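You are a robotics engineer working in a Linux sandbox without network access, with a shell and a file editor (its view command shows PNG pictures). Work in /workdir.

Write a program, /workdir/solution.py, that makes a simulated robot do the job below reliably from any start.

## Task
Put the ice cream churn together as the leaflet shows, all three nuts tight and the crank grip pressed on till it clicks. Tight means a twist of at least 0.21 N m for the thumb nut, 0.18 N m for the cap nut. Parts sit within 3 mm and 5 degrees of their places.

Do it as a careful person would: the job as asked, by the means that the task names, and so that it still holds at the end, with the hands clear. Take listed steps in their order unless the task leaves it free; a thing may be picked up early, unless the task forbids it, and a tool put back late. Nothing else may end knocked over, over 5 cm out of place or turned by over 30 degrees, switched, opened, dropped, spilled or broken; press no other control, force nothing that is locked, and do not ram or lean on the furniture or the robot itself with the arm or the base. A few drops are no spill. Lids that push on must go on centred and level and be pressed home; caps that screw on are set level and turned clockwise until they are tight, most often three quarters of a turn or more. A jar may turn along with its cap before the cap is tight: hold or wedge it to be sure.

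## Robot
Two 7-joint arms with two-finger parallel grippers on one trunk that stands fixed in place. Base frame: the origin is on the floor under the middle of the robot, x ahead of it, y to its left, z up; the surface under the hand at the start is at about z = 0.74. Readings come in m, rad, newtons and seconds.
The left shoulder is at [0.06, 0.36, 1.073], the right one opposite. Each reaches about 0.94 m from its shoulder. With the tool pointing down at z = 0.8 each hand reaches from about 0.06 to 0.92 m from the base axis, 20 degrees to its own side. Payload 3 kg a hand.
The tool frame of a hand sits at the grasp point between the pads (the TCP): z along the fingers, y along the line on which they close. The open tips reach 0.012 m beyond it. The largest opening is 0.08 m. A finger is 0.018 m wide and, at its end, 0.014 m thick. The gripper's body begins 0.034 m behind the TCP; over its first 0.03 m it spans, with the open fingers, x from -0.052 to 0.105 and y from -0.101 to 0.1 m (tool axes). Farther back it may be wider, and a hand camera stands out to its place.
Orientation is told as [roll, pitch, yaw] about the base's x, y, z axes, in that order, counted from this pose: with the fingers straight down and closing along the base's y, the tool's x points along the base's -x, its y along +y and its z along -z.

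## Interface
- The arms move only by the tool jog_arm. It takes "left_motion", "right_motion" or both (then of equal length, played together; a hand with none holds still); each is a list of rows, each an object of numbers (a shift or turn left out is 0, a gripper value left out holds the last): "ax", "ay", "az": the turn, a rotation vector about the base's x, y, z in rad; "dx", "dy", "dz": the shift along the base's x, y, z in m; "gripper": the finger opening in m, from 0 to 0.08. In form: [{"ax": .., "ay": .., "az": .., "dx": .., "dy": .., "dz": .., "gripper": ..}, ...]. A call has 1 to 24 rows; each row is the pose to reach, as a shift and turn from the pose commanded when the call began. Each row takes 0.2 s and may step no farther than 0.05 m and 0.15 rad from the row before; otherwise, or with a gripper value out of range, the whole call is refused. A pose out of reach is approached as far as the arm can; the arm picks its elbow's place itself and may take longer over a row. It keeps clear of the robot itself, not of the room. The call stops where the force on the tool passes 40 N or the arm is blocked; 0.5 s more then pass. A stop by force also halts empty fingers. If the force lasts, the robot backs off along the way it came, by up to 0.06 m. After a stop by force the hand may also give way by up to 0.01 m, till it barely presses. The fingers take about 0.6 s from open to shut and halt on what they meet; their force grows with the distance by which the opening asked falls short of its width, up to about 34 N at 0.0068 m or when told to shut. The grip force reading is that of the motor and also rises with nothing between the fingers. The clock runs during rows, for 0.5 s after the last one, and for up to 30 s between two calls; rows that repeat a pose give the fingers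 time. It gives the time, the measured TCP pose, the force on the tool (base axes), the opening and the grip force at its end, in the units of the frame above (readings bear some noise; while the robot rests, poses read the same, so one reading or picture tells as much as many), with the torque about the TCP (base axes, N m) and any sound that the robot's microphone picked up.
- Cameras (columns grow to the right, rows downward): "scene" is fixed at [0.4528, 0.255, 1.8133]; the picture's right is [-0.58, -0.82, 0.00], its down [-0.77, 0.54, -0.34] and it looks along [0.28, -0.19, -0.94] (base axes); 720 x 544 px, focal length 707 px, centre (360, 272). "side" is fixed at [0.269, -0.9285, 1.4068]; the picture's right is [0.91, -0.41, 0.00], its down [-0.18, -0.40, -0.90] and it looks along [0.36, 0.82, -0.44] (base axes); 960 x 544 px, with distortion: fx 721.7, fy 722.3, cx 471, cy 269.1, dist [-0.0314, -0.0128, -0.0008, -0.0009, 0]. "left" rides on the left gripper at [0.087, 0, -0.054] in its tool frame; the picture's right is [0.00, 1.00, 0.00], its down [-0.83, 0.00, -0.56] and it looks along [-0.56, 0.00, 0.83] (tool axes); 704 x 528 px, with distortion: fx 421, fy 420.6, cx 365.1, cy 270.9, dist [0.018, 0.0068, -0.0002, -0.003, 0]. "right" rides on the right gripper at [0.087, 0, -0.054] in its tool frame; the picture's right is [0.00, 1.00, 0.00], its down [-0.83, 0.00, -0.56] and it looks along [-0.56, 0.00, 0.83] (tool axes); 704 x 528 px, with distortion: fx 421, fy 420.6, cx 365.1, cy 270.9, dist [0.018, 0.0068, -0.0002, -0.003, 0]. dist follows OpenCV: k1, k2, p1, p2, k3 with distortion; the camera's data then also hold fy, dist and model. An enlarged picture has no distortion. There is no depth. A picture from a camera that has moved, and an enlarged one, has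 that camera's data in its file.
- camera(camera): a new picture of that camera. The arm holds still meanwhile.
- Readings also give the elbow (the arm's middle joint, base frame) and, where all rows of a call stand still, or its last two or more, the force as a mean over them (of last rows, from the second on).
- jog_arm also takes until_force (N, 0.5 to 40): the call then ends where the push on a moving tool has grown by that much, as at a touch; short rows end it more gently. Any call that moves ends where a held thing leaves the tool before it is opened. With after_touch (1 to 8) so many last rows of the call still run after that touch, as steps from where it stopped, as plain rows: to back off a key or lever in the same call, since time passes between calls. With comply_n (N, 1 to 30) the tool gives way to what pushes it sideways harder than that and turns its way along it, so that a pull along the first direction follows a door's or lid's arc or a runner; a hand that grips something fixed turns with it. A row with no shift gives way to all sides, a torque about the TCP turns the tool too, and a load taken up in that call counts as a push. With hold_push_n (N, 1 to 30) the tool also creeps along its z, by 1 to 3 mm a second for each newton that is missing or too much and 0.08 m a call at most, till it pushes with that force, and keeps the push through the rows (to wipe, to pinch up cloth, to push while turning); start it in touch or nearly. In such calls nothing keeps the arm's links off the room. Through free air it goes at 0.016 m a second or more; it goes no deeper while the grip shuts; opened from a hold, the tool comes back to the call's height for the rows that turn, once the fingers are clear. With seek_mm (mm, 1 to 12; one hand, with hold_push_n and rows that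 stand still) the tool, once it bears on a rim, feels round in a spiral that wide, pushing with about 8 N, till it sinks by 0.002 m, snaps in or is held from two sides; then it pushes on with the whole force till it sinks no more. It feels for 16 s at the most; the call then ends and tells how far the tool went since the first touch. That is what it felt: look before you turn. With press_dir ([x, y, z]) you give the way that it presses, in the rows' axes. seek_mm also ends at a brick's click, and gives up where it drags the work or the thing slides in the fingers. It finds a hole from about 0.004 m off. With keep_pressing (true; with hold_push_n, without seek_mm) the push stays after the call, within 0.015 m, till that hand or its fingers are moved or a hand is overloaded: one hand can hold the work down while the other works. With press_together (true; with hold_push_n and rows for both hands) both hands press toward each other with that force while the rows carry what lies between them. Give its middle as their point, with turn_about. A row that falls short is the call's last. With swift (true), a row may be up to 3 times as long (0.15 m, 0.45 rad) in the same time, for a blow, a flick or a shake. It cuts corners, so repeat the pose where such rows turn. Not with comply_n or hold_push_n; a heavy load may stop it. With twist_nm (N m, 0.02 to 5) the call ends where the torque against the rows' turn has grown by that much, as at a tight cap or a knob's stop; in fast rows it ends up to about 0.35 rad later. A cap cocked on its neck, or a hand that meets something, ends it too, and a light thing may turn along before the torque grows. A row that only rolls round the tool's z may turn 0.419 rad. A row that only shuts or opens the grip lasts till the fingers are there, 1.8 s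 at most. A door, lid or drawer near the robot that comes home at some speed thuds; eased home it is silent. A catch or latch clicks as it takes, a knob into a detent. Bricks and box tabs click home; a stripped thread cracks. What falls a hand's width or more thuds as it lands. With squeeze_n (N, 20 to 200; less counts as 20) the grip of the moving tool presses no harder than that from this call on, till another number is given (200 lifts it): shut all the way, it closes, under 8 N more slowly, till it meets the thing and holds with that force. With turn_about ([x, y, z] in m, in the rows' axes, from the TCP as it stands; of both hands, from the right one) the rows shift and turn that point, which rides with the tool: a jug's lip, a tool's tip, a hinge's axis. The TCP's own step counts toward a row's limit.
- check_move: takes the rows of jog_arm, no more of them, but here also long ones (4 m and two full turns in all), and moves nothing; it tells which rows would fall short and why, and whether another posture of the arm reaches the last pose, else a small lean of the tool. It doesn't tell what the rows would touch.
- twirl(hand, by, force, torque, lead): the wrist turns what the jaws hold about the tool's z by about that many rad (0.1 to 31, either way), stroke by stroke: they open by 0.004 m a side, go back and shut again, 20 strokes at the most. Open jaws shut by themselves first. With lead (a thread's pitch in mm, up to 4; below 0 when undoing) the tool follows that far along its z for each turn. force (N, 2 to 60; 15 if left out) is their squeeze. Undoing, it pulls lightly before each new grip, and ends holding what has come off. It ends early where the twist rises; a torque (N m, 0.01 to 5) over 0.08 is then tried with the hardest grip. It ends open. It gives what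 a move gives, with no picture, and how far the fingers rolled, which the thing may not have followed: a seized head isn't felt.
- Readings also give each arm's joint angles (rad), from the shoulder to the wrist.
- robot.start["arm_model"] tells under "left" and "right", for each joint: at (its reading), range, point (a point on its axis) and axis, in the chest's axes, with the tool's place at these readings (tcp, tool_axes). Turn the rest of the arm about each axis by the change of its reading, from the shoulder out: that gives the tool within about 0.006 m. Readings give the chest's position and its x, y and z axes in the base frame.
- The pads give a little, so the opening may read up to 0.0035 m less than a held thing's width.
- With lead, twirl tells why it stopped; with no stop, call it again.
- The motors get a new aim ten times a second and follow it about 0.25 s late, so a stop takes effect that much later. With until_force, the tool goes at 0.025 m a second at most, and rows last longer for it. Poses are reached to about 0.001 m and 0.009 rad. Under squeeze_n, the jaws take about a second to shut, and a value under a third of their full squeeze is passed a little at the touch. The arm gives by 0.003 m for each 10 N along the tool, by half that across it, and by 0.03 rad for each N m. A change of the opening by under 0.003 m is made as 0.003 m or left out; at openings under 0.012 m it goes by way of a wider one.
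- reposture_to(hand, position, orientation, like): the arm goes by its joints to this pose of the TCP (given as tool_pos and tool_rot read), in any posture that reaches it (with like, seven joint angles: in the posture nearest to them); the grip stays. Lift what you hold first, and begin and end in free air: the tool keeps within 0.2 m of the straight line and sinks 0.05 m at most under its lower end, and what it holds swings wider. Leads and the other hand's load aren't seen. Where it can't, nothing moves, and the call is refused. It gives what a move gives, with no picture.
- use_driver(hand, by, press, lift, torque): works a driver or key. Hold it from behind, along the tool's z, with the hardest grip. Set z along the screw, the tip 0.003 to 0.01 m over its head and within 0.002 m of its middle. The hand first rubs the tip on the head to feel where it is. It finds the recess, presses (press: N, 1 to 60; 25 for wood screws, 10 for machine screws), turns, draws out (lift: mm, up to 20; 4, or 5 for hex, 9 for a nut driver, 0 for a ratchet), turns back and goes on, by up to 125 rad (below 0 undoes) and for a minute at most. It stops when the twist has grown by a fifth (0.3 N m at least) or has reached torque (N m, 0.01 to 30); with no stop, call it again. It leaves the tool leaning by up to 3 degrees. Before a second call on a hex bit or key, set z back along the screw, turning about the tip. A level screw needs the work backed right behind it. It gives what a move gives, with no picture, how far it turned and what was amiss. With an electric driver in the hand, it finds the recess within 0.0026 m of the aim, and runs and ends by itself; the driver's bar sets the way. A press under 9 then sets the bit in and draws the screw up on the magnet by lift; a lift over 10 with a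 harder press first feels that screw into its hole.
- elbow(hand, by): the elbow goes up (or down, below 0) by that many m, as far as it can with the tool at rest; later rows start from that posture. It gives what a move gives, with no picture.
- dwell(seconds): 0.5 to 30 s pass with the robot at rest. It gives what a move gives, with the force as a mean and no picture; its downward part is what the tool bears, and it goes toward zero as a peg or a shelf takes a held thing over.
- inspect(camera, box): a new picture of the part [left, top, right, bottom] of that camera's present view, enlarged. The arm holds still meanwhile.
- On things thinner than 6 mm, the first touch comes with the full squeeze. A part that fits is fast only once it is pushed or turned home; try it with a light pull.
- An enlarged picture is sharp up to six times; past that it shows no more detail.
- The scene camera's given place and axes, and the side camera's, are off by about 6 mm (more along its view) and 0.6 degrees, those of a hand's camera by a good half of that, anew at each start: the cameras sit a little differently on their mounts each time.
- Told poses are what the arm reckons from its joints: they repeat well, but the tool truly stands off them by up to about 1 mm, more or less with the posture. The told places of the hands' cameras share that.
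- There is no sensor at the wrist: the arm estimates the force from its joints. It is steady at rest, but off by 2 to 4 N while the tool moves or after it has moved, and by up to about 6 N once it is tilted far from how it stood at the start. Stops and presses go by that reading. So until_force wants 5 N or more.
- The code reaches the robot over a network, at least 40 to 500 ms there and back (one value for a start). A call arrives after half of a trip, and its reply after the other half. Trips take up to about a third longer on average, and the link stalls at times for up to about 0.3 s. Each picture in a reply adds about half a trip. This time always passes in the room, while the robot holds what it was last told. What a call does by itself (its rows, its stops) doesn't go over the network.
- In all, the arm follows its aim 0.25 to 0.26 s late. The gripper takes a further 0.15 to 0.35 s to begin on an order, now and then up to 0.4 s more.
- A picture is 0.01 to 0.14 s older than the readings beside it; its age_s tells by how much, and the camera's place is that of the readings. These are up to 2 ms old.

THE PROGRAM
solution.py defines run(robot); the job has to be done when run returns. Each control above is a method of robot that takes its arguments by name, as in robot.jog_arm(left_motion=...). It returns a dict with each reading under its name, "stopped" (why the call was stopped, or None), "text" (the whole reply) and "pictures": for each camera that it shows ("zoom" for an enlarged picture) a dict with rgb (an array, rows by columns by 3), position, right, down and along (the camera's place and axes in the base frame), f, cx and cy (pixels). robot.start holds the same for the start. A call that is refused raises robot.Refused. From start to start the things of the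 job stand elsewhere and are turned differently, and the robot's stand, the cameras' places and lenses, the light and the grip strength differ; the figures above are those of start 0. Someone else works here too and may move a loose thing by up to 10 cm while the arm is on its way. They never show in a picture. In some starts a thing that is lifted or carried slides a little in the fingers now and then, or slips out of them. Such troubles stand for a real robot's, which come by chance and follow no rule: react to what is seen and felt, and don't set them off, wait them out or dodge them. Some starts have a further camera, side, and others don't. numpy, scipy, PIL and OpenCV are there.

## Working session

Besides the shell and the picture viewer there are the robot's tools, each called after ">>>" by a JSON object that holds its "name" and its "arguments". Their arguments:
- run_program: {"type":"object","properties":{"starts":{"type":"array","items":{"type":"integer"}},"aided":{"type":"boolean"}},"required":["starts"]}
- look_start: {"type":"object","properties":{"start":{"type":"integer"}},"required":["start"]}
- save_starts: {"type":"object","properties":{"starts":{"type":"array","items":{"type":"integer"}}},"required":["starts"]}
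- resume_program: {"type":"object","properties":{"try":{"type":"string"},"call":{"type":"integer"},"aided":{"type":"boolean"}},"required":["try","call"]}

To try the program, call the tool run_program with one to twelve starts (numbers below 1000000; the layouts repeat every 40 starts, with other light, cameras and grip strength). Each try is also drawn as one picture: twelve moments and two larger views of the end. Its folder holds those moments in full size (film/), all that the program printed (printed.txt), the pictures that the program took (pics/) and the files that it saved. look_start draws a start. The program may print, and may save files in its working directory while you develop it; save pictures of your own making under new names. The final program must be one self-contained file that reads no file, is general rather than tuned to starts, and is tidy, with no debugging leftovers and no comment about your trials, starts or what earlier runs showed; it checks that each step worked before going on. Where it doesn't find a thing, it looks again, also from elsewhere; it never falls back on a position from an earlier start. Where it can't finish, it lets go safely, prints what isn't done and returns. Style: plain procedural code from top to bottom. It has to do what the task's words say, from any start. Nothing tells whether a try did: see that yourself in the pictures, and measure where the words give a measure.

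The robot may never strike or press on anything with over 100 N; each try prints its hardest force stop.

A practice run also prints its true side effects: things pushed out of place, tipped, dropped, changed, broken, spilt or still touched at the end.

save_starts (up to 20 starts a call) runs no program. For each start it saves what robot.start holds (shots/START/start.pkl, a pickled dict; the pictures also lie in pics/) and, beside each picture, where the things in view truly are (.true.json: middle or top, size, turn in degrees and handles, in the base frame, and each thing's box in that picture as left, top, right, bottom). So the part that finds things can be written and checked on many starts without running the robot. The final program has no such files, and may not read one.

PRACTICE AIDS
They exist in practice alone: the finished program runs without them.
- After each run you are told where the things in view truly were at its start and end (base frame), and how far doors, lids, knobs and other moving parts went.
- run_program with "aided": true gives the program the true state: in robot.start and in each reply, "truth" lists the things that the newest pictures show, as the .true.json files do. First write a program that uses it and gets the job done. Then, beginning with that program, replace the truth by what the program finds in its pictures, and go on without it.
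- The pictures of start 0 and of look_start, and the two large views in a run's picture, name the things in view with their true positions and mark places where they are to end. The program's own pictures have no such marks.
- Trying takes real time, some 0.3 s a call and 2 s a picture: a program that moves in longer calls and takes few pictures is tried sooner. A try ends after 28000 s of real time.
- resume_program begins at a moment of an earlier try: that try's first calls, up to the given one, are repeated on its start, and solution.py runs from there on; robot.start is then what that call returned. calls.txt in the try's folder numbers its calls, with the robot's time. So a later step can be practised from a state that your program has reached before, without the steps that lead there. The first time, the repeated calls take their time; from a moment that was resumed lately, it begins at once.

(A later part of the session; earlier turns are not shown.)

```bash
cd /workdir; cat src/30*.py src/35*.py
```

```text
# ---------------------------------------------------------------- fitting shapes to pictures

MOUNT = frame((0.0866, 0, -0.0535)) @ frame(turn=(0, -0.5966, 0)) @ frame(turn=(0, 0, np.pi / 2))


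def prepare(shot, camera):
    """A picture with its camera's pose, its colour gradients and a field of edge directions."""
    rgb = cv2.GaussianBlur(shot["rgb"].astype(np.float32), (0, 0), 1.0)
    level = cv2.GaussianBlur(rgb, (0, 0), 4.0) + 12
    sharp = rgb - 0.7 * cv2.GaussianBlur(rgb, (0, 0), 3.0)
    gradients = []
    for order in ((1, 0), (0, 1)):
        gradient = cv2.Sobel(sharp, cv2.CV_32F, *order, scale=1 / 8) / level
        grey = gradient.mean(2, keepdims=True)
        gradients.append(np.dstack([grey, 1.5 * (gradient - grey)]))
    gx, gy = gradients
    xx, yy, xy = (gx * gx).sum(2), (gy * gy).sum(2), (gx * gy).sum(2)
    tensor = np.dstack([xx - yy, 2 * xy, xx + yy])
    field = tensor[..., :2] / (tensor[..., 2:] + 0.012 ** 2)
    return dict(rgb=rgb, tensor=tensor, field={0: field}, camera=camera, blockers=[],
                f=shot["f"], centre=np.array([shot["cx"], shot["cy"]]))


def pixels(picture, points):
    """Where points, given in the camera's frame, show in its picture."""
    return picture["centre"] + picture["f"] * points[..., :2] / np.maximum(points[..., 2:], 1e-3)


def project(picture, points):
    return pixels(picture, apply(inv(picture["camera"]), points))


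def sample(image, places):
    """The image's values at a table of places."""
    places = places.astype(np.float32)
    return np.concatenate([cv2.remap(image, places[first:first + 30000], None, cv2.INTER_LINEAR)
                           for first in range(0, len(places), 30000)])


def hidden(points, eye, solids):
    """Which points one of the convex solids hides from the eye."""
    covered = np.zeros(len(points), bool)
    for _, planes in solids:
        here = points @ planes[:, :3].T + planes[:, 3] + 0.0002
        there = planes[:, :3] @ eye + planes[:, 3] + 0.0002
        crossing = here / (here - there + 1e-12)
        covered |= np.where(here > there, crossing, 0).max(1).clip(0) < np.where(here > there, 1, crossing).min(1)
    return covered


def edges(shape, pose, picture, count=300):
    """Points and tangents, in the shape's frame, along the edges that the picture should show, and their share."""
    to_camera = inv(picture["camera"]) @ pose
    lines = list(shape["lines"])
    for corners, _ in shape["solids"]:
        order = cv2.convexHull(pixels(picture, apply(to_camera, corners)).astype(np.float32), returnPoints=False)
        lines.append(corners[np.r_[order.ravel(), order[0]]])
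    points, tangents = spaced(lines, count)
    seen = ~hidden(points, inv(to_camera)[:3, 3], shape["solids"] + shape["masks"])
    facing = seen.sum()
    for solids, place in picture["blockers"]:
        seen &= ~hidden(apply(inv(place) @ pose, points), apply(inv(place), picture["camera"][:3, 3]), solids)
    place = pixels(picture, apply(to_camera, points))
    seen &= ((place > 3) & (place < np.array(picture["rgb"].shape[1::-1]) - 4)).all(1)
    return points[seen], tangents[seen], seen.sum() / max(facing, 1)


def places_and_normals(picture, points, tangents):
    place = pixels(picture, points)
    way = pixels(picture, points + 1e-4 * tangents) - place
    way /= norm(way, axis=-1, keepdims=True) + 1e-9
    return place, way[..., ::-1] * (1, -1)


def agreement(image, normals):
    """How strongly edges, read from a tensor or a field, run across the given normals."""
    return image[..., 0] * (normals[..., 0] ** 2 - normals[..., 1] ** 2) + image[..., 1] * 2 * normals.prod(-1)


def offsets(spans, steps):
    """A grid of small motions, as poses, over shifts and turns of up to the given spans."""
    axes = [np.arange(-(span // step), span // step + 1) * step for span, step in zip(spans, steps)]
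    grid = np.stack(np.meshgrid(*axes, indexing="ij"), -1).reshape(-1, 6)
    poses = np.tile(np.eye(4), (len(grid), 1, 1))
    poses[:, :3, :3] = Rotation.from_rotvec(grid[:, 3:]).as_matrix()
    poses[:, :3, 3] = grid[:, :3]
    return poses


def search(shape, pose, picture, candidates, step):
    """The merit of each candidate pose, all of them close to the given one."""
    points, tangents, share = edges(shape, pose, picture, 200)
    if len(points) < 12:
        return np.zeros(len(candidates))
    blur = 0.5 * step * picture["f"] / norm(pose[:3, 3] - picture["camera"][:3, 3])
    blur = round(2 * max(blur, 0.8)) / 2
    fields = picture["field"]
    if blur not in fields:
        fields[blur] = cv2.GaussianBlur(fields[0], (0, 0), blur) * np.hypot(1, blur / 1.2)
    merits = []
    for to_camera in np.array_split(inv(picture["camera"]) @ candidates, len(candidates) // 2000 + 1):
        turns = to_camera[:, :3, :3].transpose(0, 2, 1)
        place, normals = places_and_normals(picture, points @ turns + to_camera[:, None, :3, 3], tangents @ turns)
        merits.append(agreement(sample(fields[blur], place), normals).clip(-0.3, 1).mean(1))
    return share * np.concatenate(merits)


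def nearest_edges(shape, pose, picture, window):
    """For each edge point: how far off the picture's edge lies (m), its strength and its lever on the pose."""
    points, tangents, _ = edges(shape, pose, picture, 500)
    if len(points) < 12:
        return np.zeros(0), np.zeros(0), np.zeros((0, 6))
    to_camera = inv(picture["camera"]) @ pose
    seen = apply(to_camera, points)
    place, normals = places_and_normals(picture, seen, tangents @ to_camera[:3, :3].T)
    pixel = seen[:, 2] / picture["f"]
    reach = max(window / np.median(pixel), 1.5)
    steps = np.arange(-np.ceil(1.6 * reach) - 1, np.ceil(1.6 * reach) + 2)
    tensor = sample(picture["tensor"], place[:, None] + steps[:, None] * normals[:, None])
    power = agreement(tensor, normals[:, None]).clip(0)
    size = np.sqrt(power)
    peaks = (size[:, 1:-1] >= size[:, :-2]) & (size[:, 1:-1] > size[:, 2:])
    strength = peaks * (power / (tensor[..., 2] + 0.012 ** 2))[:, 1:-1]
    best = (strength * size[:, 1:-1] ** 0.5 * np.exp(-(steps[1:-1] / reach) ** 2)).argmax(1)
    rows = np.arange(len(points))
    before, top, after = (size[rows, best + k] for k in range(3))
    miss = (steps[best + 1] + 0.5 * (after - before) / np.maximum(2 * top - before - after, 1e-9)) * pixel
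    push = np.c_[normals, -(normals * seen[:, :2]).sum(1) / seen[:, 2]] @ to_camera[:3, :3]
    return miss, strength[rows, best], np.c_[push, np.cross(points, push)]


def refine(shape, pose, picture, spread, basis=None, window=0.0015):
    """Moves a pose until the shape's edges lie on those of the picture; gives it with a score from 0 to 1.

    spread is the pose's uncertainty in shift and turn, along the axes of basis (default: its own).
    """
    basis = pose if basis is None else basis
    inner, spread, motion = inv(basis) @ pose, np.maximum(spread, 1e-7), np.zeros(6)
    for scale in (1, 0.7, 0.5, 0.35, 0.25, 0.25):
        pose = basis @ frame(motion[:3], motion[3:]) @ inner
        miss, strength, lever = nearest_edges(shape, pose, picture, window * scale)
        if len(miss) < 12:
            return pose, 0.0
        push = lever[:, :3] @ inner[:3, :3].T
        lever = np.c_[push, lever[:, 3:] @ inner[:3, :3].T + np.cross(inner[:3, 3], push)] * spread
        change = np.zeros(6)
        for _ in range(4):
            left = miss - lever @ change
            weight = strength / (1 + (left / (0.5 * window * scale)) ** 2) ** 2 / (0.4 * window) ** 2
            change = np.linalg.solve((lever.T * weight) @ lever + np.eye(6), (lever.T * weight) @ miss - motion / spread)
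        motion = motion + change * spread
    slack = max(0.3 * window, 1.2 * norm(pose[:3, 3] - picture["camera"][:3, 3]) / picture["f"])
    score = np.mean(strength * np.exp(-((miss - lever @ change) / slack) ** 2))
    return basis @ frame(motion[:3], motion[3:]) @ inner, score


def fit(shape, guess, picture, spans, step=0.001, basis=None, spread=None):
    """Searches round a guess, as far as the spans of shift and turn along the axes of basis, and refines the best."""
    basis = guess if basis is None else basis
    points = apply(inv(basis) @ guess, edges(shape, guess, picture)[0])
    levers = [max(norm(np.cross(axis, points), axis=1).max(initial=0), 0.004) for axis in np.eye(3)]
    motions = offsets(spans, [step] * 3 + [1.2 * step / lever for lever in levers])
    best = basis @ motions[search(shape, guess, picture, basis @ motions @ inv(basis) @ guess, step).argmax()]
    spread = np.maximum(np.multiply(spans, 0.5), (0.0003, 0.0003, 0.0003, 0, 0, 0)) if spread is None else spread
    return refine(shape, best @ inv(basis) @ guess, picture, spread, best, max(0.0015, 1.5 * step))


# ---------------------------------------------------------------- finding parts on the table

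def spots(radius, z, count=6):
    return circle(radius, z, sides=count)[:-1]


def points_mm(*points):
    return np.array(points) / 1000


# For each part: its colour, points on it that show this colour, the turn after which it looks the same
# (0 if it is round) and the step in which its turn is tried. Larger parts come first.
LOOKS = {
    "tub": ("red", points_mm(*[(x, y, 134) for x in (-102, -90, 90, 102) for y in (-7, 7)]), 180, 5),
    "bridge": ("red", points_mm(*[(x, y, 12) for x in (-104, -55, -20, 20, 55, 104) for y in (-9, 9)]), 180, 3),
    "canister": ("steel", spots(36, 100, 10), 0, 1),
    "lid": ("cream", spots(38, 10, 10), 0, 1),
    "dasher": ("cream", points_mm(*[(x, 0, 79) for x in (-33, 33, -24, -15, 15, 24)]), 180, 12),
    "crank": ("red", points_mm((-9, 0, 11), (10, 8, 11), (10, -8, 11), (28, 0, 11), (42, 7, 11), (42, -7, 11)), 360, 8),
    "first nut": ("brass", spots(8, 14), 60, 20),
    "second nut": ("brass", spots(8, 14), 60, 20),
    "cap nut": ("black", spots(8, 18), 60, 20),
    "grip": ("brown", np.vstack([spots(7, 42, 4), spots(5, 15, 4)]), 0, 1),
}
# The angles, in degrees about its x, by which a part that has fallen may lie rolled over.
ROLLS = {"canister": [90, -90], "dasher": [90], "first nut": [90, 180], "second nut": [90, 180], "crank": [90, -90],
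         "cap nut": [90, 180], "grip": [87]}
PROPPED_ROLLS = {"dasher": [79, 103]}
DASHER_FOOT = 0.004


def resting(name, roll):
    """A part's pose on the table at the origin, rolled over by this angle."""
    if not roll:
        return upright(0, 0, TABLE + (DASHER_FOOT if name == "dasher" else 0))
    pose = frame(turn=(roll, 0, 0))
    points = apply(pose, SHAPES[name]["cloud"])
    return shifted(pose, 0, -(points[:, 1].min() + points[:, 1].max()) / 2, TABLE - points[:, 2].min())


def nearest_roll(name, pose):
    return min(np.radians([0] + ROLLS.get(name, [])), key=lambda roll: abs(wrap(roll - roll_of(pose))))


def likely_rolls(name):
    """The rolls with which a part may rest now: after a setback it may have toppled."""
    return np.radians([0] + (ROLLS.get(name, []) + PROPPED_ROLLS.get(name, []) if state["setbacks"] else []))


def toppled(pose):
    return pose[2, 2] < 0.5


def footprint(name, pose, count):
    """So many points on the table round the part at this pose."""
    points = apply(pose, SHAPES[name]["cloud"])[:, :2]
    return spaced([loop(1000 * points[ConvexHull(points).vertices], 1000 * TABLE)], count)[0]


def outline(name, pose):
    return FULL_CANISTER if name == "canister" and toppled(pose) else SHAPES[name]


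def colour_mask(picture, colour):
    """Where the picture has this colour, judged against the wood of the table, which fills most of it."""
    logs = np.log(picture["rgb"] + 6)
    tint = np.dstack([logs.mean(2), logs[..., 0] - logs[..., 1], logs[..., 1] - logs[..., 2]])
    light, red, yellow = np.moveaxis(tint - np.median(tint[60:350:4, ::4].reshape(-1, 3), axis=0), 2, 0)
    mask = {"wood": (abs(red) < 0.1) & (abs(yellow) < 0.1),
            "red": red > 0.22,
            "steel": (red < -0.09) & (yellow < -0.2),
            "cream": (red < -0.06) & (yellow < -0.06) & (light > -0.9),
            "brass": (yellow > 0.18) & (red < 0.25),
            "black": (light < -0.3) & (red < -0.05) & (yellow < -0.12),
            "brown": (light < -0.4) & (red > -0.1) & (red < 0.25)}[colour]
    return cv2.dilate(mask.astype(np.float32), np.ones((3, 3)))


def seen_past(picture, *left_out):
    """The picture, told that the fingers and all known things but these may hide what is looked for."""
    blockers = [(SHAPES[name]["solids"] + SHAPES[name]["masks"], pose)
                for name, pose in things.items() if name not in left_out]
    return dict(picture, blockers=picture["blockers"] + blockers)


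def middle_of(name, pose):
    return apply(pose, SHAPES[name]["cloud"]).mean(0)


def locate(name, guess, picture, span=0.006, turn=0.1):
    """Fits a part at rest to a picture, from a guess that may be off by span and turn."""
    spans, basis, view = np.array([span, span, 0, 0, 0, turn if LOOKS[name][2] else 0]), guess, seen_past(picture, name)
    if toppled(guess):
        spans[5], basis = turn, upright(*middle_of(name, guess), yaw_of(guess))
    spread = spans / 2
    if toppled(guess) and name in ("dasher", "crank"):
        spread[2:5] = 0.001, 0.03, 0.05
    pose, score = fit(outline(name, guess), guess, view, spans, max(span / 8, 0.001), basis, spread)
    if toppled(pose) and name in TELLTALES and len(edges(TELLTALES[name], pose, view)[0]) > 60:
        score += 0.4 * (refine(TELLTALES[name], pose, view, [0.0003] * 3 + [0] * 3)[1] - 0.55)
    return pose, score


def find(name, picture, roll, near=None):
    """Searches the table in a picture, or only near a spot, for a part that rests with this roll; gives a pose and a score."""
    colour, keys, period, turn_step = LOOKS[name]
    view, rest = seen_past(picture, name), resting(name, roll)
    mask, wood = colour_mask(picture, colour), colour_mask(picture, "wood")
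    keys, around = apply(rest, keys), footprint(name, rest, 16)
    around[:, :2] *= 1.05 + 0.008 / norm(around[:, :2], axis=1, keepdims=True)
    farthest, least_wood = 1.0, 0.45
    if abs(rest[2, 2]) < 0.5:
        period, turn_step = 360, np.degrees(0.006 / norm(around[:, :2], axis=1).max())
        if name == "canister":
            keys, period, farthest, least_wood = points_mm(*[(0, y, 820) for y in (-8, 8, -24, 24)]), 180, 0.88, 0.3
    x, y = np.meshgrid(np.arange(0.52, farthest, 0.004), np.arange(-0.42, 0.68, 0.004))
    grid = np.c_[x.ravel(), y.ravel(), np.zeros(x.size)]
    grid = grid[np.hypot(grid[:, 0], abs(grid[:, 1]) - 0.36) < 0.975]
    if near is not None:
        grid = grid[norm(grid[:, :2] - near[:2], axis=1) < 0.04]
    for spot in state["empty spots"]:
        grid = grid[norm(grid[:, :2] - spot, axis=1) > 0.015]
    tried = []
    for yaw in np.radians(np.arange(0, max(period, 1), turn_step)):
        places, turn = grid, upright(0, 0, 0, yaw)
        for image, points, least in ((mask, keys[:2], 0.4), (mask, keys, 0.72), (wood, around, least_wood)):
            if len(places):
                places = places[sample(image, project(picture, places[:, None] + apply(turn, points))).mean(1) > least]
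        for solids, pose in view["blockers"]:
            middles = apply(inv(pose), places + apply(turn, keys).mean(0))
            places = places[~hidden(middles, apply(inv(pose), picture["camera"][:3, 3]), solids)]
        tiles = np.floor(places[:, :2] / 0.04) @ (1, 100)
        for tile in np.unique(tiles):
            candidates = np.tile(turn @ rest, (np.sum(tiles == tile), 1, 1))
            candidates[:, :3, 3] += places[tiles == tile]
            merit = search(outline(name, rest), candidates[len(candidates) // 2], view, candidates, 0.004)
            tried.append((merit.max(), candidates[merit.argmax()]))
    tried.sort(key=lambda entry: -entry[0])
    fits = [locate(name, pose, picture, 0.005, np.radians(turn_step)) for _, pose in tried[:8]]
    fits = [(pose, score * edges(outline(name, pose), pose, view)[2]) for pose, score in fits]
    return best_fit(fits)


def best_fit(fits):
    return max(fits, key=lambda entry: entry[1], default=(None, 0.0))
```

```bash
cd /workdir; cat src/40*.py src/50*.py
```

```text
# ---------------------------------------------------------------- moving the arms

SHOULDERS = {"left": np.array([0.06, 0.36, 1.073]), "right": np.array([0.06, -0.36, 1.073])}
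SIGN = {"left": 1, "right": -1}
OTHER = {"left": "right", "right": "left"}
REACH, UTMOST_REACH = 0.706, 0.716
ROW_KEYS = ("dx", "dy", "dz", "ax", "ay", "az")

state = {}
things = {}


def send(control, **arguments):
    reply = getattr(state["robot"], control)(**arguments)
    if "left_tool_pos" in reply:
        state["readings"] = reply
    state["heard"] += "".join(line for line in reply["text"].splitlines() if line.startswith("heard"))
    return reply


def reading(hand, name):
    return state["readings"][hand + "_" + name]


def tool(hand):
    return frame(reading(hand, "tool_pos"), Rotation.from_euler("xyz", reading(hand, "tool_rot")).as_rotvec()) @ DOWN


def hand_pose(x, y, z, yaw=0.0, pitch=0.0):
    """A tool pose with the fingers down; a pitch below 0 swings them away from the camera's side."""
    return upright(x, y, z, yaw) @ frame(turn=(0, pitch, 0)) @ DOWN


def backed(pose, distance):
    return pose @ frame((0, 0, -distance))


def heading(hand, pose):
    way = pose[:3, 3] - SHOULDERS[hand]
    return np.arctan2(way[1], way[0])


def stretch(hand, pose):
    """How far the arm has to stretch from its shoulder to its wrist for this pose of the tool."""
    way = pose[:3, 3] - 0.207 * pose[:3, 2] - SHOULDERS[hand]
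    along = way @ pose[:3, 2]
    return np.hypot(along, norm(way - along * pose[:3, 2]) - 0.088)


def within_reach(hand, pose, limit=REACH + 0.004):
    """The pose, drawn toward the shoulder as far as it takes to reach it."""
    back = -0.002 * np.array([np.cos(heading(hand, pose)), np.sin(heading(hand, pose))])
    while stretch(hand, pose) > limit:
        pose = shifted(pose, *back)
    return pose


def yaw_and_lean(pose):
    axis = np.cross((0, 0, -1.0), pose[:3, 2])
    lean = axis * np.arctan2(norm(axis), -pose[2, 2]) / max(norm(axis), 1e-9)
    return yaw_of(frame(turn=-lean) @ pose @ DOWN), lean


def wrist_turn(hand, pose):
    """The tool's yaw, counted from the middle of the wrist's range, which spans 2.86 rad either way."""
    return wrap(yaw_and_lean(pose)[0] - heading(hand, pose) + SIGN[hand] * 0.785)


def between(hand, start, end, step=0.045):
    """Poses from start to end, turning the way round that stays within the wrist's range."""
    yaws = [wrist_turn(hand, pose) + heading(hand, pose) - SIGN[hand] * 0.785 for pose in (start, end)]
    first, last = (np.r_[pose[:3, 3], yaw_and_lean(pose)[1], yaw] for pose, yaw in zip((start, end), yaws))
    change = last - first
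    count = int(max(norm(change[:3]) / step, norm(change[3:6]) / 0.14 + abs(change[6]) / 0.14)) + 1
    steps = (first + change * (index + 1) / count for index in range(count))
    return [frame(values[:3], values[3:6]) @ upright(0, 0, 0, values[6]) @ DOWN for values in steps]


def row(start, end):
    return dict(zip(ROW_KEYS, map(float, np.r_[end[:3, 3] - start[:3, 3], turn_of(end @ inv(start))])))


def jog(hand, rows, **options):
    return send("jog_arm", **{hand + "_motion": rows}, **options)


def follow(hand, poses, opening=None, **options):
    """Moves the tool through the poses; gives the last reply, which tells of a stop."""
    poses = [tool(hand)] + [within_reach(hand, pose, UTMOST_REACH) for pose in poses]
    for first in range(0, len(poses) - 1, 20):
        rows = [row(poses[first], pose) for pose in poses[first + 1:first + 21]]
        if opening is not None:
            rows = [dict(values, gripper=opening) for values in rows]
        reply = jog(hand, rows, **options)
        if reply["stopped"]:
            break
    return reply


def move(hand, target, step=0.045, **options):
    return follow(hand, between(hand, tool(hand), target, step), **options)


def settle(hand, target):
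    """Takes out what a move has left of error."""
    for _ in range(3):
        error = inv(tool(hand)) @ target
        if norm(error[:3, 3]) < 0.0006 and norm(turn_of(error)) < 0.004:
            break
        move(hand, target)


def grip(hand, opening):
    jog(hand, [dict(gripper=float(opening))])
    return reading(hand, "opening")


# ---------------------------------------------------------------- keeping clear

def obstacles(*left_out):
    """Points on all known things, and on a slope behind them that stands for the leaflet."""
    clouds = [apply(pose, SHAPES[name]["cloud"]) for name, pose in things.items() if name not in left_out]
    y, height = np.meshgrid(np.arange(-0.4, 0.5, 0.02), np.arange(0, 0.28, 0.02))
    clouds.append(np.c_[state["back"] + 0.7 * height.ravel(), y.ravel(), TABLE + height.ravel()])
    return np.vstack(clouds)


def clearance(pose, boxes, cloud):
    """The least distance (up to 0.04 m) from boxes that ride with the pose to the points."""
    points = apply(inv(pose), cloud)
    points = points[((points > boxes[:, 0].min(0) - 0.04) & (points < boxes[:, 1].max(0) + 0.04)).all(1)]
    outside = np.maximum(boxes[:, None, 0] - points, points - boxes[:, None, 1]).clip(0)
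    return np.sqrt((outside ** 2).sum(2).min(initial=0.04 ** 2))


def headroom(pose, boxes):
    """How high the boxes stay above the table."""
    return pose[2, 3] + (boxes * pose[2, :3]).min(1).sum(1).min() - TABLE


def load_boxes(hand):
    """The hand's boxes, with one more for what it holds and for how far that could slide down."""
    boxes = hand_boxes(max(reading(hand, "opening"), 0.0))
    if hand in state["held"]:
        name, in_hand = state["held"][hand]
        points = apply(in_hand, SHAPES[name]["cloud"])
        slide = np.clip(0.012 - points[:, 2].min(), 0, 0.04) - 0.01
        points = np.vstack([points, points - slide * tool(hand)[2, :3]])
        boxes = np.vstack([boxes, [[points.min(0), points.max(0)]]])
    return boxes


def route(hand, target, opening):
    """The lowest way up, across and down to the target that passes everything with room to spare."""
    start = tool(hand)
    boxes = np.vstack([load_boxes(hand), hand_boxes(opening or 0.0)])
    cloud = obstacles(*[name for name, _ in state["held"].values()])
    lowest = max(start[2, 3], target[2, 3], TABLE + 0.06)
    for height in np.arange(lowest, max(lowest, 1.1) + 0.01, 0.02):
        up, over = (within_reach(hand, shifted(pose, dz=height - pose[2, 3])) for pose in (start, target))
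        room = min([0.025] + [clearance(pose, boxes, cloud) - 0.002 for pose in (start, target) if pose[2, 3] > height - 0.01])
        if all(clearance(pose, boxes, cloud) >= max(room, 0.012) and headroom(pose, boxes) > 0.005
               for pose in [up] + between(hand, up, over, 0.015)):
            break
    poses = []
    for first, last in ((start, up), (up, over), (over, target)):
        if norm(first - last) > 0.003 or last is target:
            poses += between(hand, first, last, 0.03 if hand in state["held"] else 0.045) + [last]
    return poses


def check_hold(hand):
    """Makes sure that the fingers still have the part that they took."""
    if hand in state["held"] and reading(hand, "opening") < 0.0015:
        name = state["held"].pop(hand)[0]
        del things[name]
        raise RuntimeError("the %s slipped out of the fingers" % name)


def travel(hand, target, opening=None):
    """Goes through free air to the target, which has open room above it."""
    check_hold(hand)
    reply = follow(hand, route(hand, target, opening), opening)
    check_hold(hand)
    error = inv(tool(hand)) @ target
    if norm(error[:3, 3]) > 0.012 or norm(turn_of(error)) > 0.12:
        raise RuntimeError("the %s arm did not get where it was sent (%s)" % (hand, reply["stopped"] or "out of reach"))


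def unlock_elbow(hand):
    """Bends an elbow back that has been stretched through its dead point."""
    angles = list(reading(hand, "joint angles"))
    if angles[3] < 0.47:
        target = within_reach(hand, shifted(tool(hand), dz=0.06), REACH - 0.02)
        send("reposture_to", hand=hand, position=target[:3, 3].tolist(), orientation=list(reading(hand, "tool_rot")),
             like=angles[:3] + [1.1] + angles[4:])


def park(hand):
    target = hand_pose(0.47, SIGN[hand] * 0.42, 1.03)
    if norm(tool(hand) - target) > 0.05:
        travel(hand, target)


# ---------------------------------------------------------------- looking

VIEWPOINTS = [("left", 0.58, 0.16, 1.12, 0), ("right", 0.60, -0.14, 1.06, 0), ("left", 0.58, 0.38, 1.10, 0),
              ("left", 0.72, 0.36, 1.06, -1.2), ("right", 0.72, -0.12, 1.06, 1.0), ("left", 0.54, 0.10, 1.02, 0),
              ("right", 0.74, -0.16, 1.04, 0), ("left", 0.74, 0.42, 1.06, 0)]


def look(hand, points=None):
    """A picture from a hand's camera: all of its view, or enlarged on the given points."""
    lens = state["robot"].start["pictures"][hand]
    size = np.array(lens["rgb"].shape[1::-1])
    middle, half = size / 2, size / 2
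    if points is not None:
        seen = apply(inv(tool(hand) @ state["mount"][hand]), points)
        place = pixels(dict(f=lens["f"], centre=np.array([lens["cx"], lens["cy"]])), seen).clip(0, size)
        margin = 0.014 * lens["f"] / max(seen[:, 2].mean(), 0.05)
        half = size * np.clip(max((np.ptp(place, axis=0) / 2 + margin) / size), 0.1, 0.5)
        middle = np.clip((place.min(0) + place.max(0)) / 2, half, size - half)
    shot = send("inspect", camera=hand, box=[int(edge) for edge in np.r_[middle - half, middle + half]])["pictures"]["zoom"]
    axes = Rotation.from_matrix(np.array([shot["right"], shot["down"], shot["along"]]).T)
    pose = frame(shot["position"], axes.as_rotvec()) @ inv(MOUNT)
    picture = dict(prepare(shot, pose @ state["mount"][hand]), tool=pose)
    for boxes, place in ((hand_boxes(reading(hand, "opening"))[:4], pose),
                         (hand_boxes(reading(OTHER[hand], "opening")), tool(OTHER[hand]))):
        picture["blockers"].append(([solid([corners]) for corners in box_corners(boxes)], place))
    if hand in state["held"]:
        name, in_hand = state["held"][hand]
        things[name] = pose @ in_hand
    return picture


def look_at(hand, name):
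    return look(hand, apply(things[name], SHAPES[name]["cloud"]))


def calibrate(hand):
    """Finds, once, how the camera really sits on the hand, from the edges of the open pads."""
    for _, x, y, z, yaw in [viewpoint for viewpoint in VIEWPOINTS if viewpoint[0] == hand]:
        if state["mount"][hand] is MOUNT:
            travel(hand, hand_pose(x, y, z, yaw), 0.08)
            picture = dict(look(hand, apply(tool(hand), np.vstack(OPEN_PADS["lines"]))), camera=MOUNT, blockers=[])
            shifts = offsets((0.01, 0.01, 0.014, 0, 0, 0), [0.001] * 6)
            pose = shifts[search(OPEN_PADS, np.eye(4), picture, shifts, 0.001).argmax()]
            pose, score = refine(OPEN_PADS, pose, picture, [0.004] * 3 + [0.006] * 3, pose @ MOUNT, 0.001)
            note("calibrate", hand, score)  #D
            if score > 0.5:
                state["mount"][hand] = inv(pose) @ MOUNT
    if state["mount"][hand] is MOUNT:
        raise RuntimeError("the %s camera does not show the pads" % hand)


def recognise(names, picture):
    """Enters those of the named parts that the picture shows on the table."""
    for name in names:
        fits = [find(name, picture, roll) for roll in likely_rolls(name)]
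        pose, score = best_fit(fits)
        note("find", name, score, pose, all=" ".join("%.2f" % fit[1] for fit in fits))  #D
        if score > (0.44 if state["setbacks"] else 0.52):
            things[name] = pose
            if name == "tub":
                things[name] = upright(*pose[:3, 3], wrap(yaw_of(pose) + np.pi / 2, np.pi) - np.pi / 2)
            if name == "dasher" and not toppled(pose) and score > 0.6 - 0.6 * ("stand" not in things):
                things["stand"] = upright(*pose[:2, 3], TABLE)


def survey(names, viewpoints=VIEWPOINTS):
    """Looks over the table, from one place after another, until the named parts are found; tells whether they are."""
    for hand, x, y, z, yaw in viewpoints:
        missing = [name for name in names if name not in things]
        if missing and hand not in state["held"]:
            park(OTHER[hand])
            calibrate(hand)
            travel(hand, hand_pose(x, y, z, yaw), 0.08)
            picture = look(hand)
            recognise(missing, picture)
            for name in missing if state["setbacks"] else ():
                for _ in range(3):
                    if name in things and (name == "tub" or examine(name)):
                        break
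                    recognise([name] * (name not in things), picture)
                else:
                    things.pop(name, None)
    return all(name in things for name in names)


def examine(name):
    """Looks from close above, past what stands in the way, at what has been taken for a part; tells whether it is that."""
    points, cloud = apply(things[name], SHAPES[name]["cloud"]), obstacles()
    hand = "left" if points[:, 1].mean() > 0 else "right"
    lens, views = state["robot"].start["pictures"][hand], []
    for yaw in (0, 1.0, -1.0):
        target = within_reach(hand, hand_pose(*points.mean(0)[:2], max(points[:, 2].max() + 0.12, 0.9), yaw))
        while clearance(target, hand_boxes(0.08), cloud) < 0.025:
            target = within_reach(hand, shifted(target, dz=0.02))
        view = seen_past(dict(lens, camera=target @ MOUNT, centre=np.array([lens["cx"], lens["cy"]]), blockers=[]), name)
        views.append((target, edges(outline(name, things[name]), things[name], view)[2] - 0.1 * abs(yaw)))
    park(OTHER[hand])
    calibrate(hand)
    travel(hand, best_fit(views)[0], 0.08)
    return look_closely(hand, name)


def look_closely(hand, name):
    """Measures a part at rest and what stands round it; forgets the part if it is not there, and tells so."""
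    picture, guesses, middle = look(hand), [things[name]], middle_of(name, things[name])
    if state["setbacks"] and name != "tub" and not ("tub" in things and norm(middle[:2] - things["tub"][:2, 3]) < 0.08):
        fits = [find(name, picture, roll, middle) for roll in likely_rolls(name)]
        guesses += [pose for pose, score in fits if score > 0.3]
        guesses += [turned_about(middle_of(name, pose), np.pi) @ pose for pose in guesses if abs(pose[2, 2]) < 0.5]
    enlarged = look(hand, np.vstack([apply(guess, SHAPES[name]["cloud"]) for guess in guesses]))
    fits = [locate(name, guess, enlarged, 0.012, 0.15) for guess in guesses]
    pose, score = best_fit(fits)
    note("close", name, score, pose, off=pose[:3, 3] - things[name][:3, 3], all=" ".join("%.2f" % fit[1] for fit in fits))  #D
    if score < (0.25 if name == "tub" else 0.44):
        del things[name]
        state["empty spots"].append(middle[:2])
        recognise([name], picture)
        return False
    update(name, pose)
    for other in [other for other in things if other in LOOKS and other not in ["tub", name] + state["seated"]]:
        if edges(SHAPES[other], things[other], seen_past(picture, other))[2] > 0.5:
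            pose, score = locate(other, things[other], picture, 0.008)
            if score < 0.4 and name != "tub":
                pose, score = find(other, picture, 0)
                score -= 0.15
            note("  near", other, score, pose)  #D
            if score > 0.5:
                update(other, pose)
    return True


def update(name, pose):
    """Gives a part its measured pose, and moves along what is joined to it."""
    joined = [name]
    if name == "tub" or name in state["seated"]:
        joined = ["tub"] + state["seated"]
    elif name == "dasher" and norm((things["stand"] - things[name])[:3, 3]) < 0.01:
        joined.append("stand")
    change = pose @ inv(things[name])
    for part in joined:
        things[part] = change @ things[part]


def measure_churn():
    """Measures from above where the churn stands now, and searches the table for it if it is gone."""
    park("right")
    for _ in range(3):
        before = things["tub"]
        travel("left", within_reach("left", hand_pose(*before[:2, 3], 1.0, yaw_of(before) + np.pi / 2)), 0.08)
        if look_closely("left", "tub"):
            return
        survey(["tub"])
        pose, things["tub"] = things.get("tub", before), before
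        update("tub", pose)
    raise RuntimeError("the churn is nowhere to be seen")


def churn_in_place(hand):
    """Whether the churn still stands where it was measured."""
    name = "bridge" if "bridge" in state["seated"] else "tub"
    pose, score = locate(name, things[name], look(hand), 0.005, 0.02)
    note("track", name, score, pose, off=pose[:3, 3] - things[name][:3, 3])  #D
    return score > 0.25


# How far, in shift and tilt, a part that has dropped into the churn may be off its seat.
ASTRAY = {"canister": (0.028, 0.028, 0.008, 0.15, 0.15), "dasher": (0.012, 0.012, 0.004, 0.4, 0.4),
          "lid": (0.016, 0.016, 0.024, 0.4, 0.4)}


def search_churn(name, seat):
    """Looks whether a part that is missing is on its seat or close to it."""
    measure_churn()
    guess, (_, _, period, turn_step) = things["tub"] @ seat, LOOKS[name]
    spans = ASTRAY.get(name, (0.004, 0.004, 0.008, 0.1, 0.1))
    points = apply(guess, SHAPES[name]["cloud"])
    picture = seen_past(look("left", np.vstack([points + spans[:3], points - spans[:3]])), name)
    fits = [fit(SHAPES[name], guess @ upright(0, 0, 0, turn), picture, (*spans, 0), 0.003,
                spread=(0.002, 0.002, 0.002, 0.03, 0.03, 0.1)) for turn in np.radians(np.arange(0, max(period, 1), turn_step))]
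    pose, score = best_fit(fits)
    note("churn", name, score, pose)  #D
    if score > 0.5:
        things[name] = pose


def measure_shaft(hand, lean):
    """Measures how the dasher, which stands loosely in its socket, leans and is turned."""
    picture = seen_past(look(hand, apply(things["dasher"], SHAFT["cloud"])), "dasher")
    pose, score = fit(SHAFT, things["dasher"], picture, (0, 0, 0, lean, lean, 0.2), 0.0007)
    note("shaft", "dasher", score, pose, off=apply(pose, (0, 0, .14)) - apply(things["dasher"], (0, 0, .14)))  #D
    if score > 0.25:
        things["dasher"] = pose
    return score > 0.25


def measure_held(hand):
    """Measures how the part sits in the fingers, where it may have slid down or swung."""
    name, in_hand = state["held"][hand]
    body = apply(tool(hand) @ in_hand, SHAPES[name]["cloud"])
    picture = seen_past(look(hand, np.vstack([body, body - (0, 0, 0.015)])), name)
    edges_shown = FULL_CANISTER if name == "canister" else SHAPES[name]
    pads = upright(*picture["tool"][:3, 3], yaw_of(picture["tool"] @ upright(0, 0, 0, np.pi / 2)) - np.pi / 2)
    spread = (0.0005, 0.0005, 0.002, 0.02, 0.02, 0.05 if name == "dasher" else 0.005)
    fits = [fit(edges_shown, things[name], picture, (0, 0, 0.002, 0, 0.04, 0), basis=pads, spread=spread)]
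    for drop in np.arange(0, body[:, 2].max() - pads[2, 3] + 0.012, 0.008):
        pose, score = fit(edges_shown, shifted(things[name], dz=-drop), picture, (0, 0, 0.004, 0, 0.3, 0), basis=pads, spread=spread)
        fits.append((pose, score - 0.08))
    pose, score = best_fit(fits)
    if name == "bridge":
        by_holes, holes_score = fit(BRIDGE_HOLES, pose, picture, (0.006, 0, 0, 0, 0, 0), 0.0005, spread=(0.002, 0.0002, 0, 0, 0, 0))
        pose = by_holes if holes_score > 0.35 else pose
    change = inv(picture["tool"]) @ pose @ inv(in_hand)  #D
    note("held", name, score, pose, off=change[:3, 3], turn=turn_of(change))  #D
    if score > 0.3:
        state["held"][hand] = name, inv(picture["tool"]) @ pose
        things[name] = pose
    return score > 0.3
```

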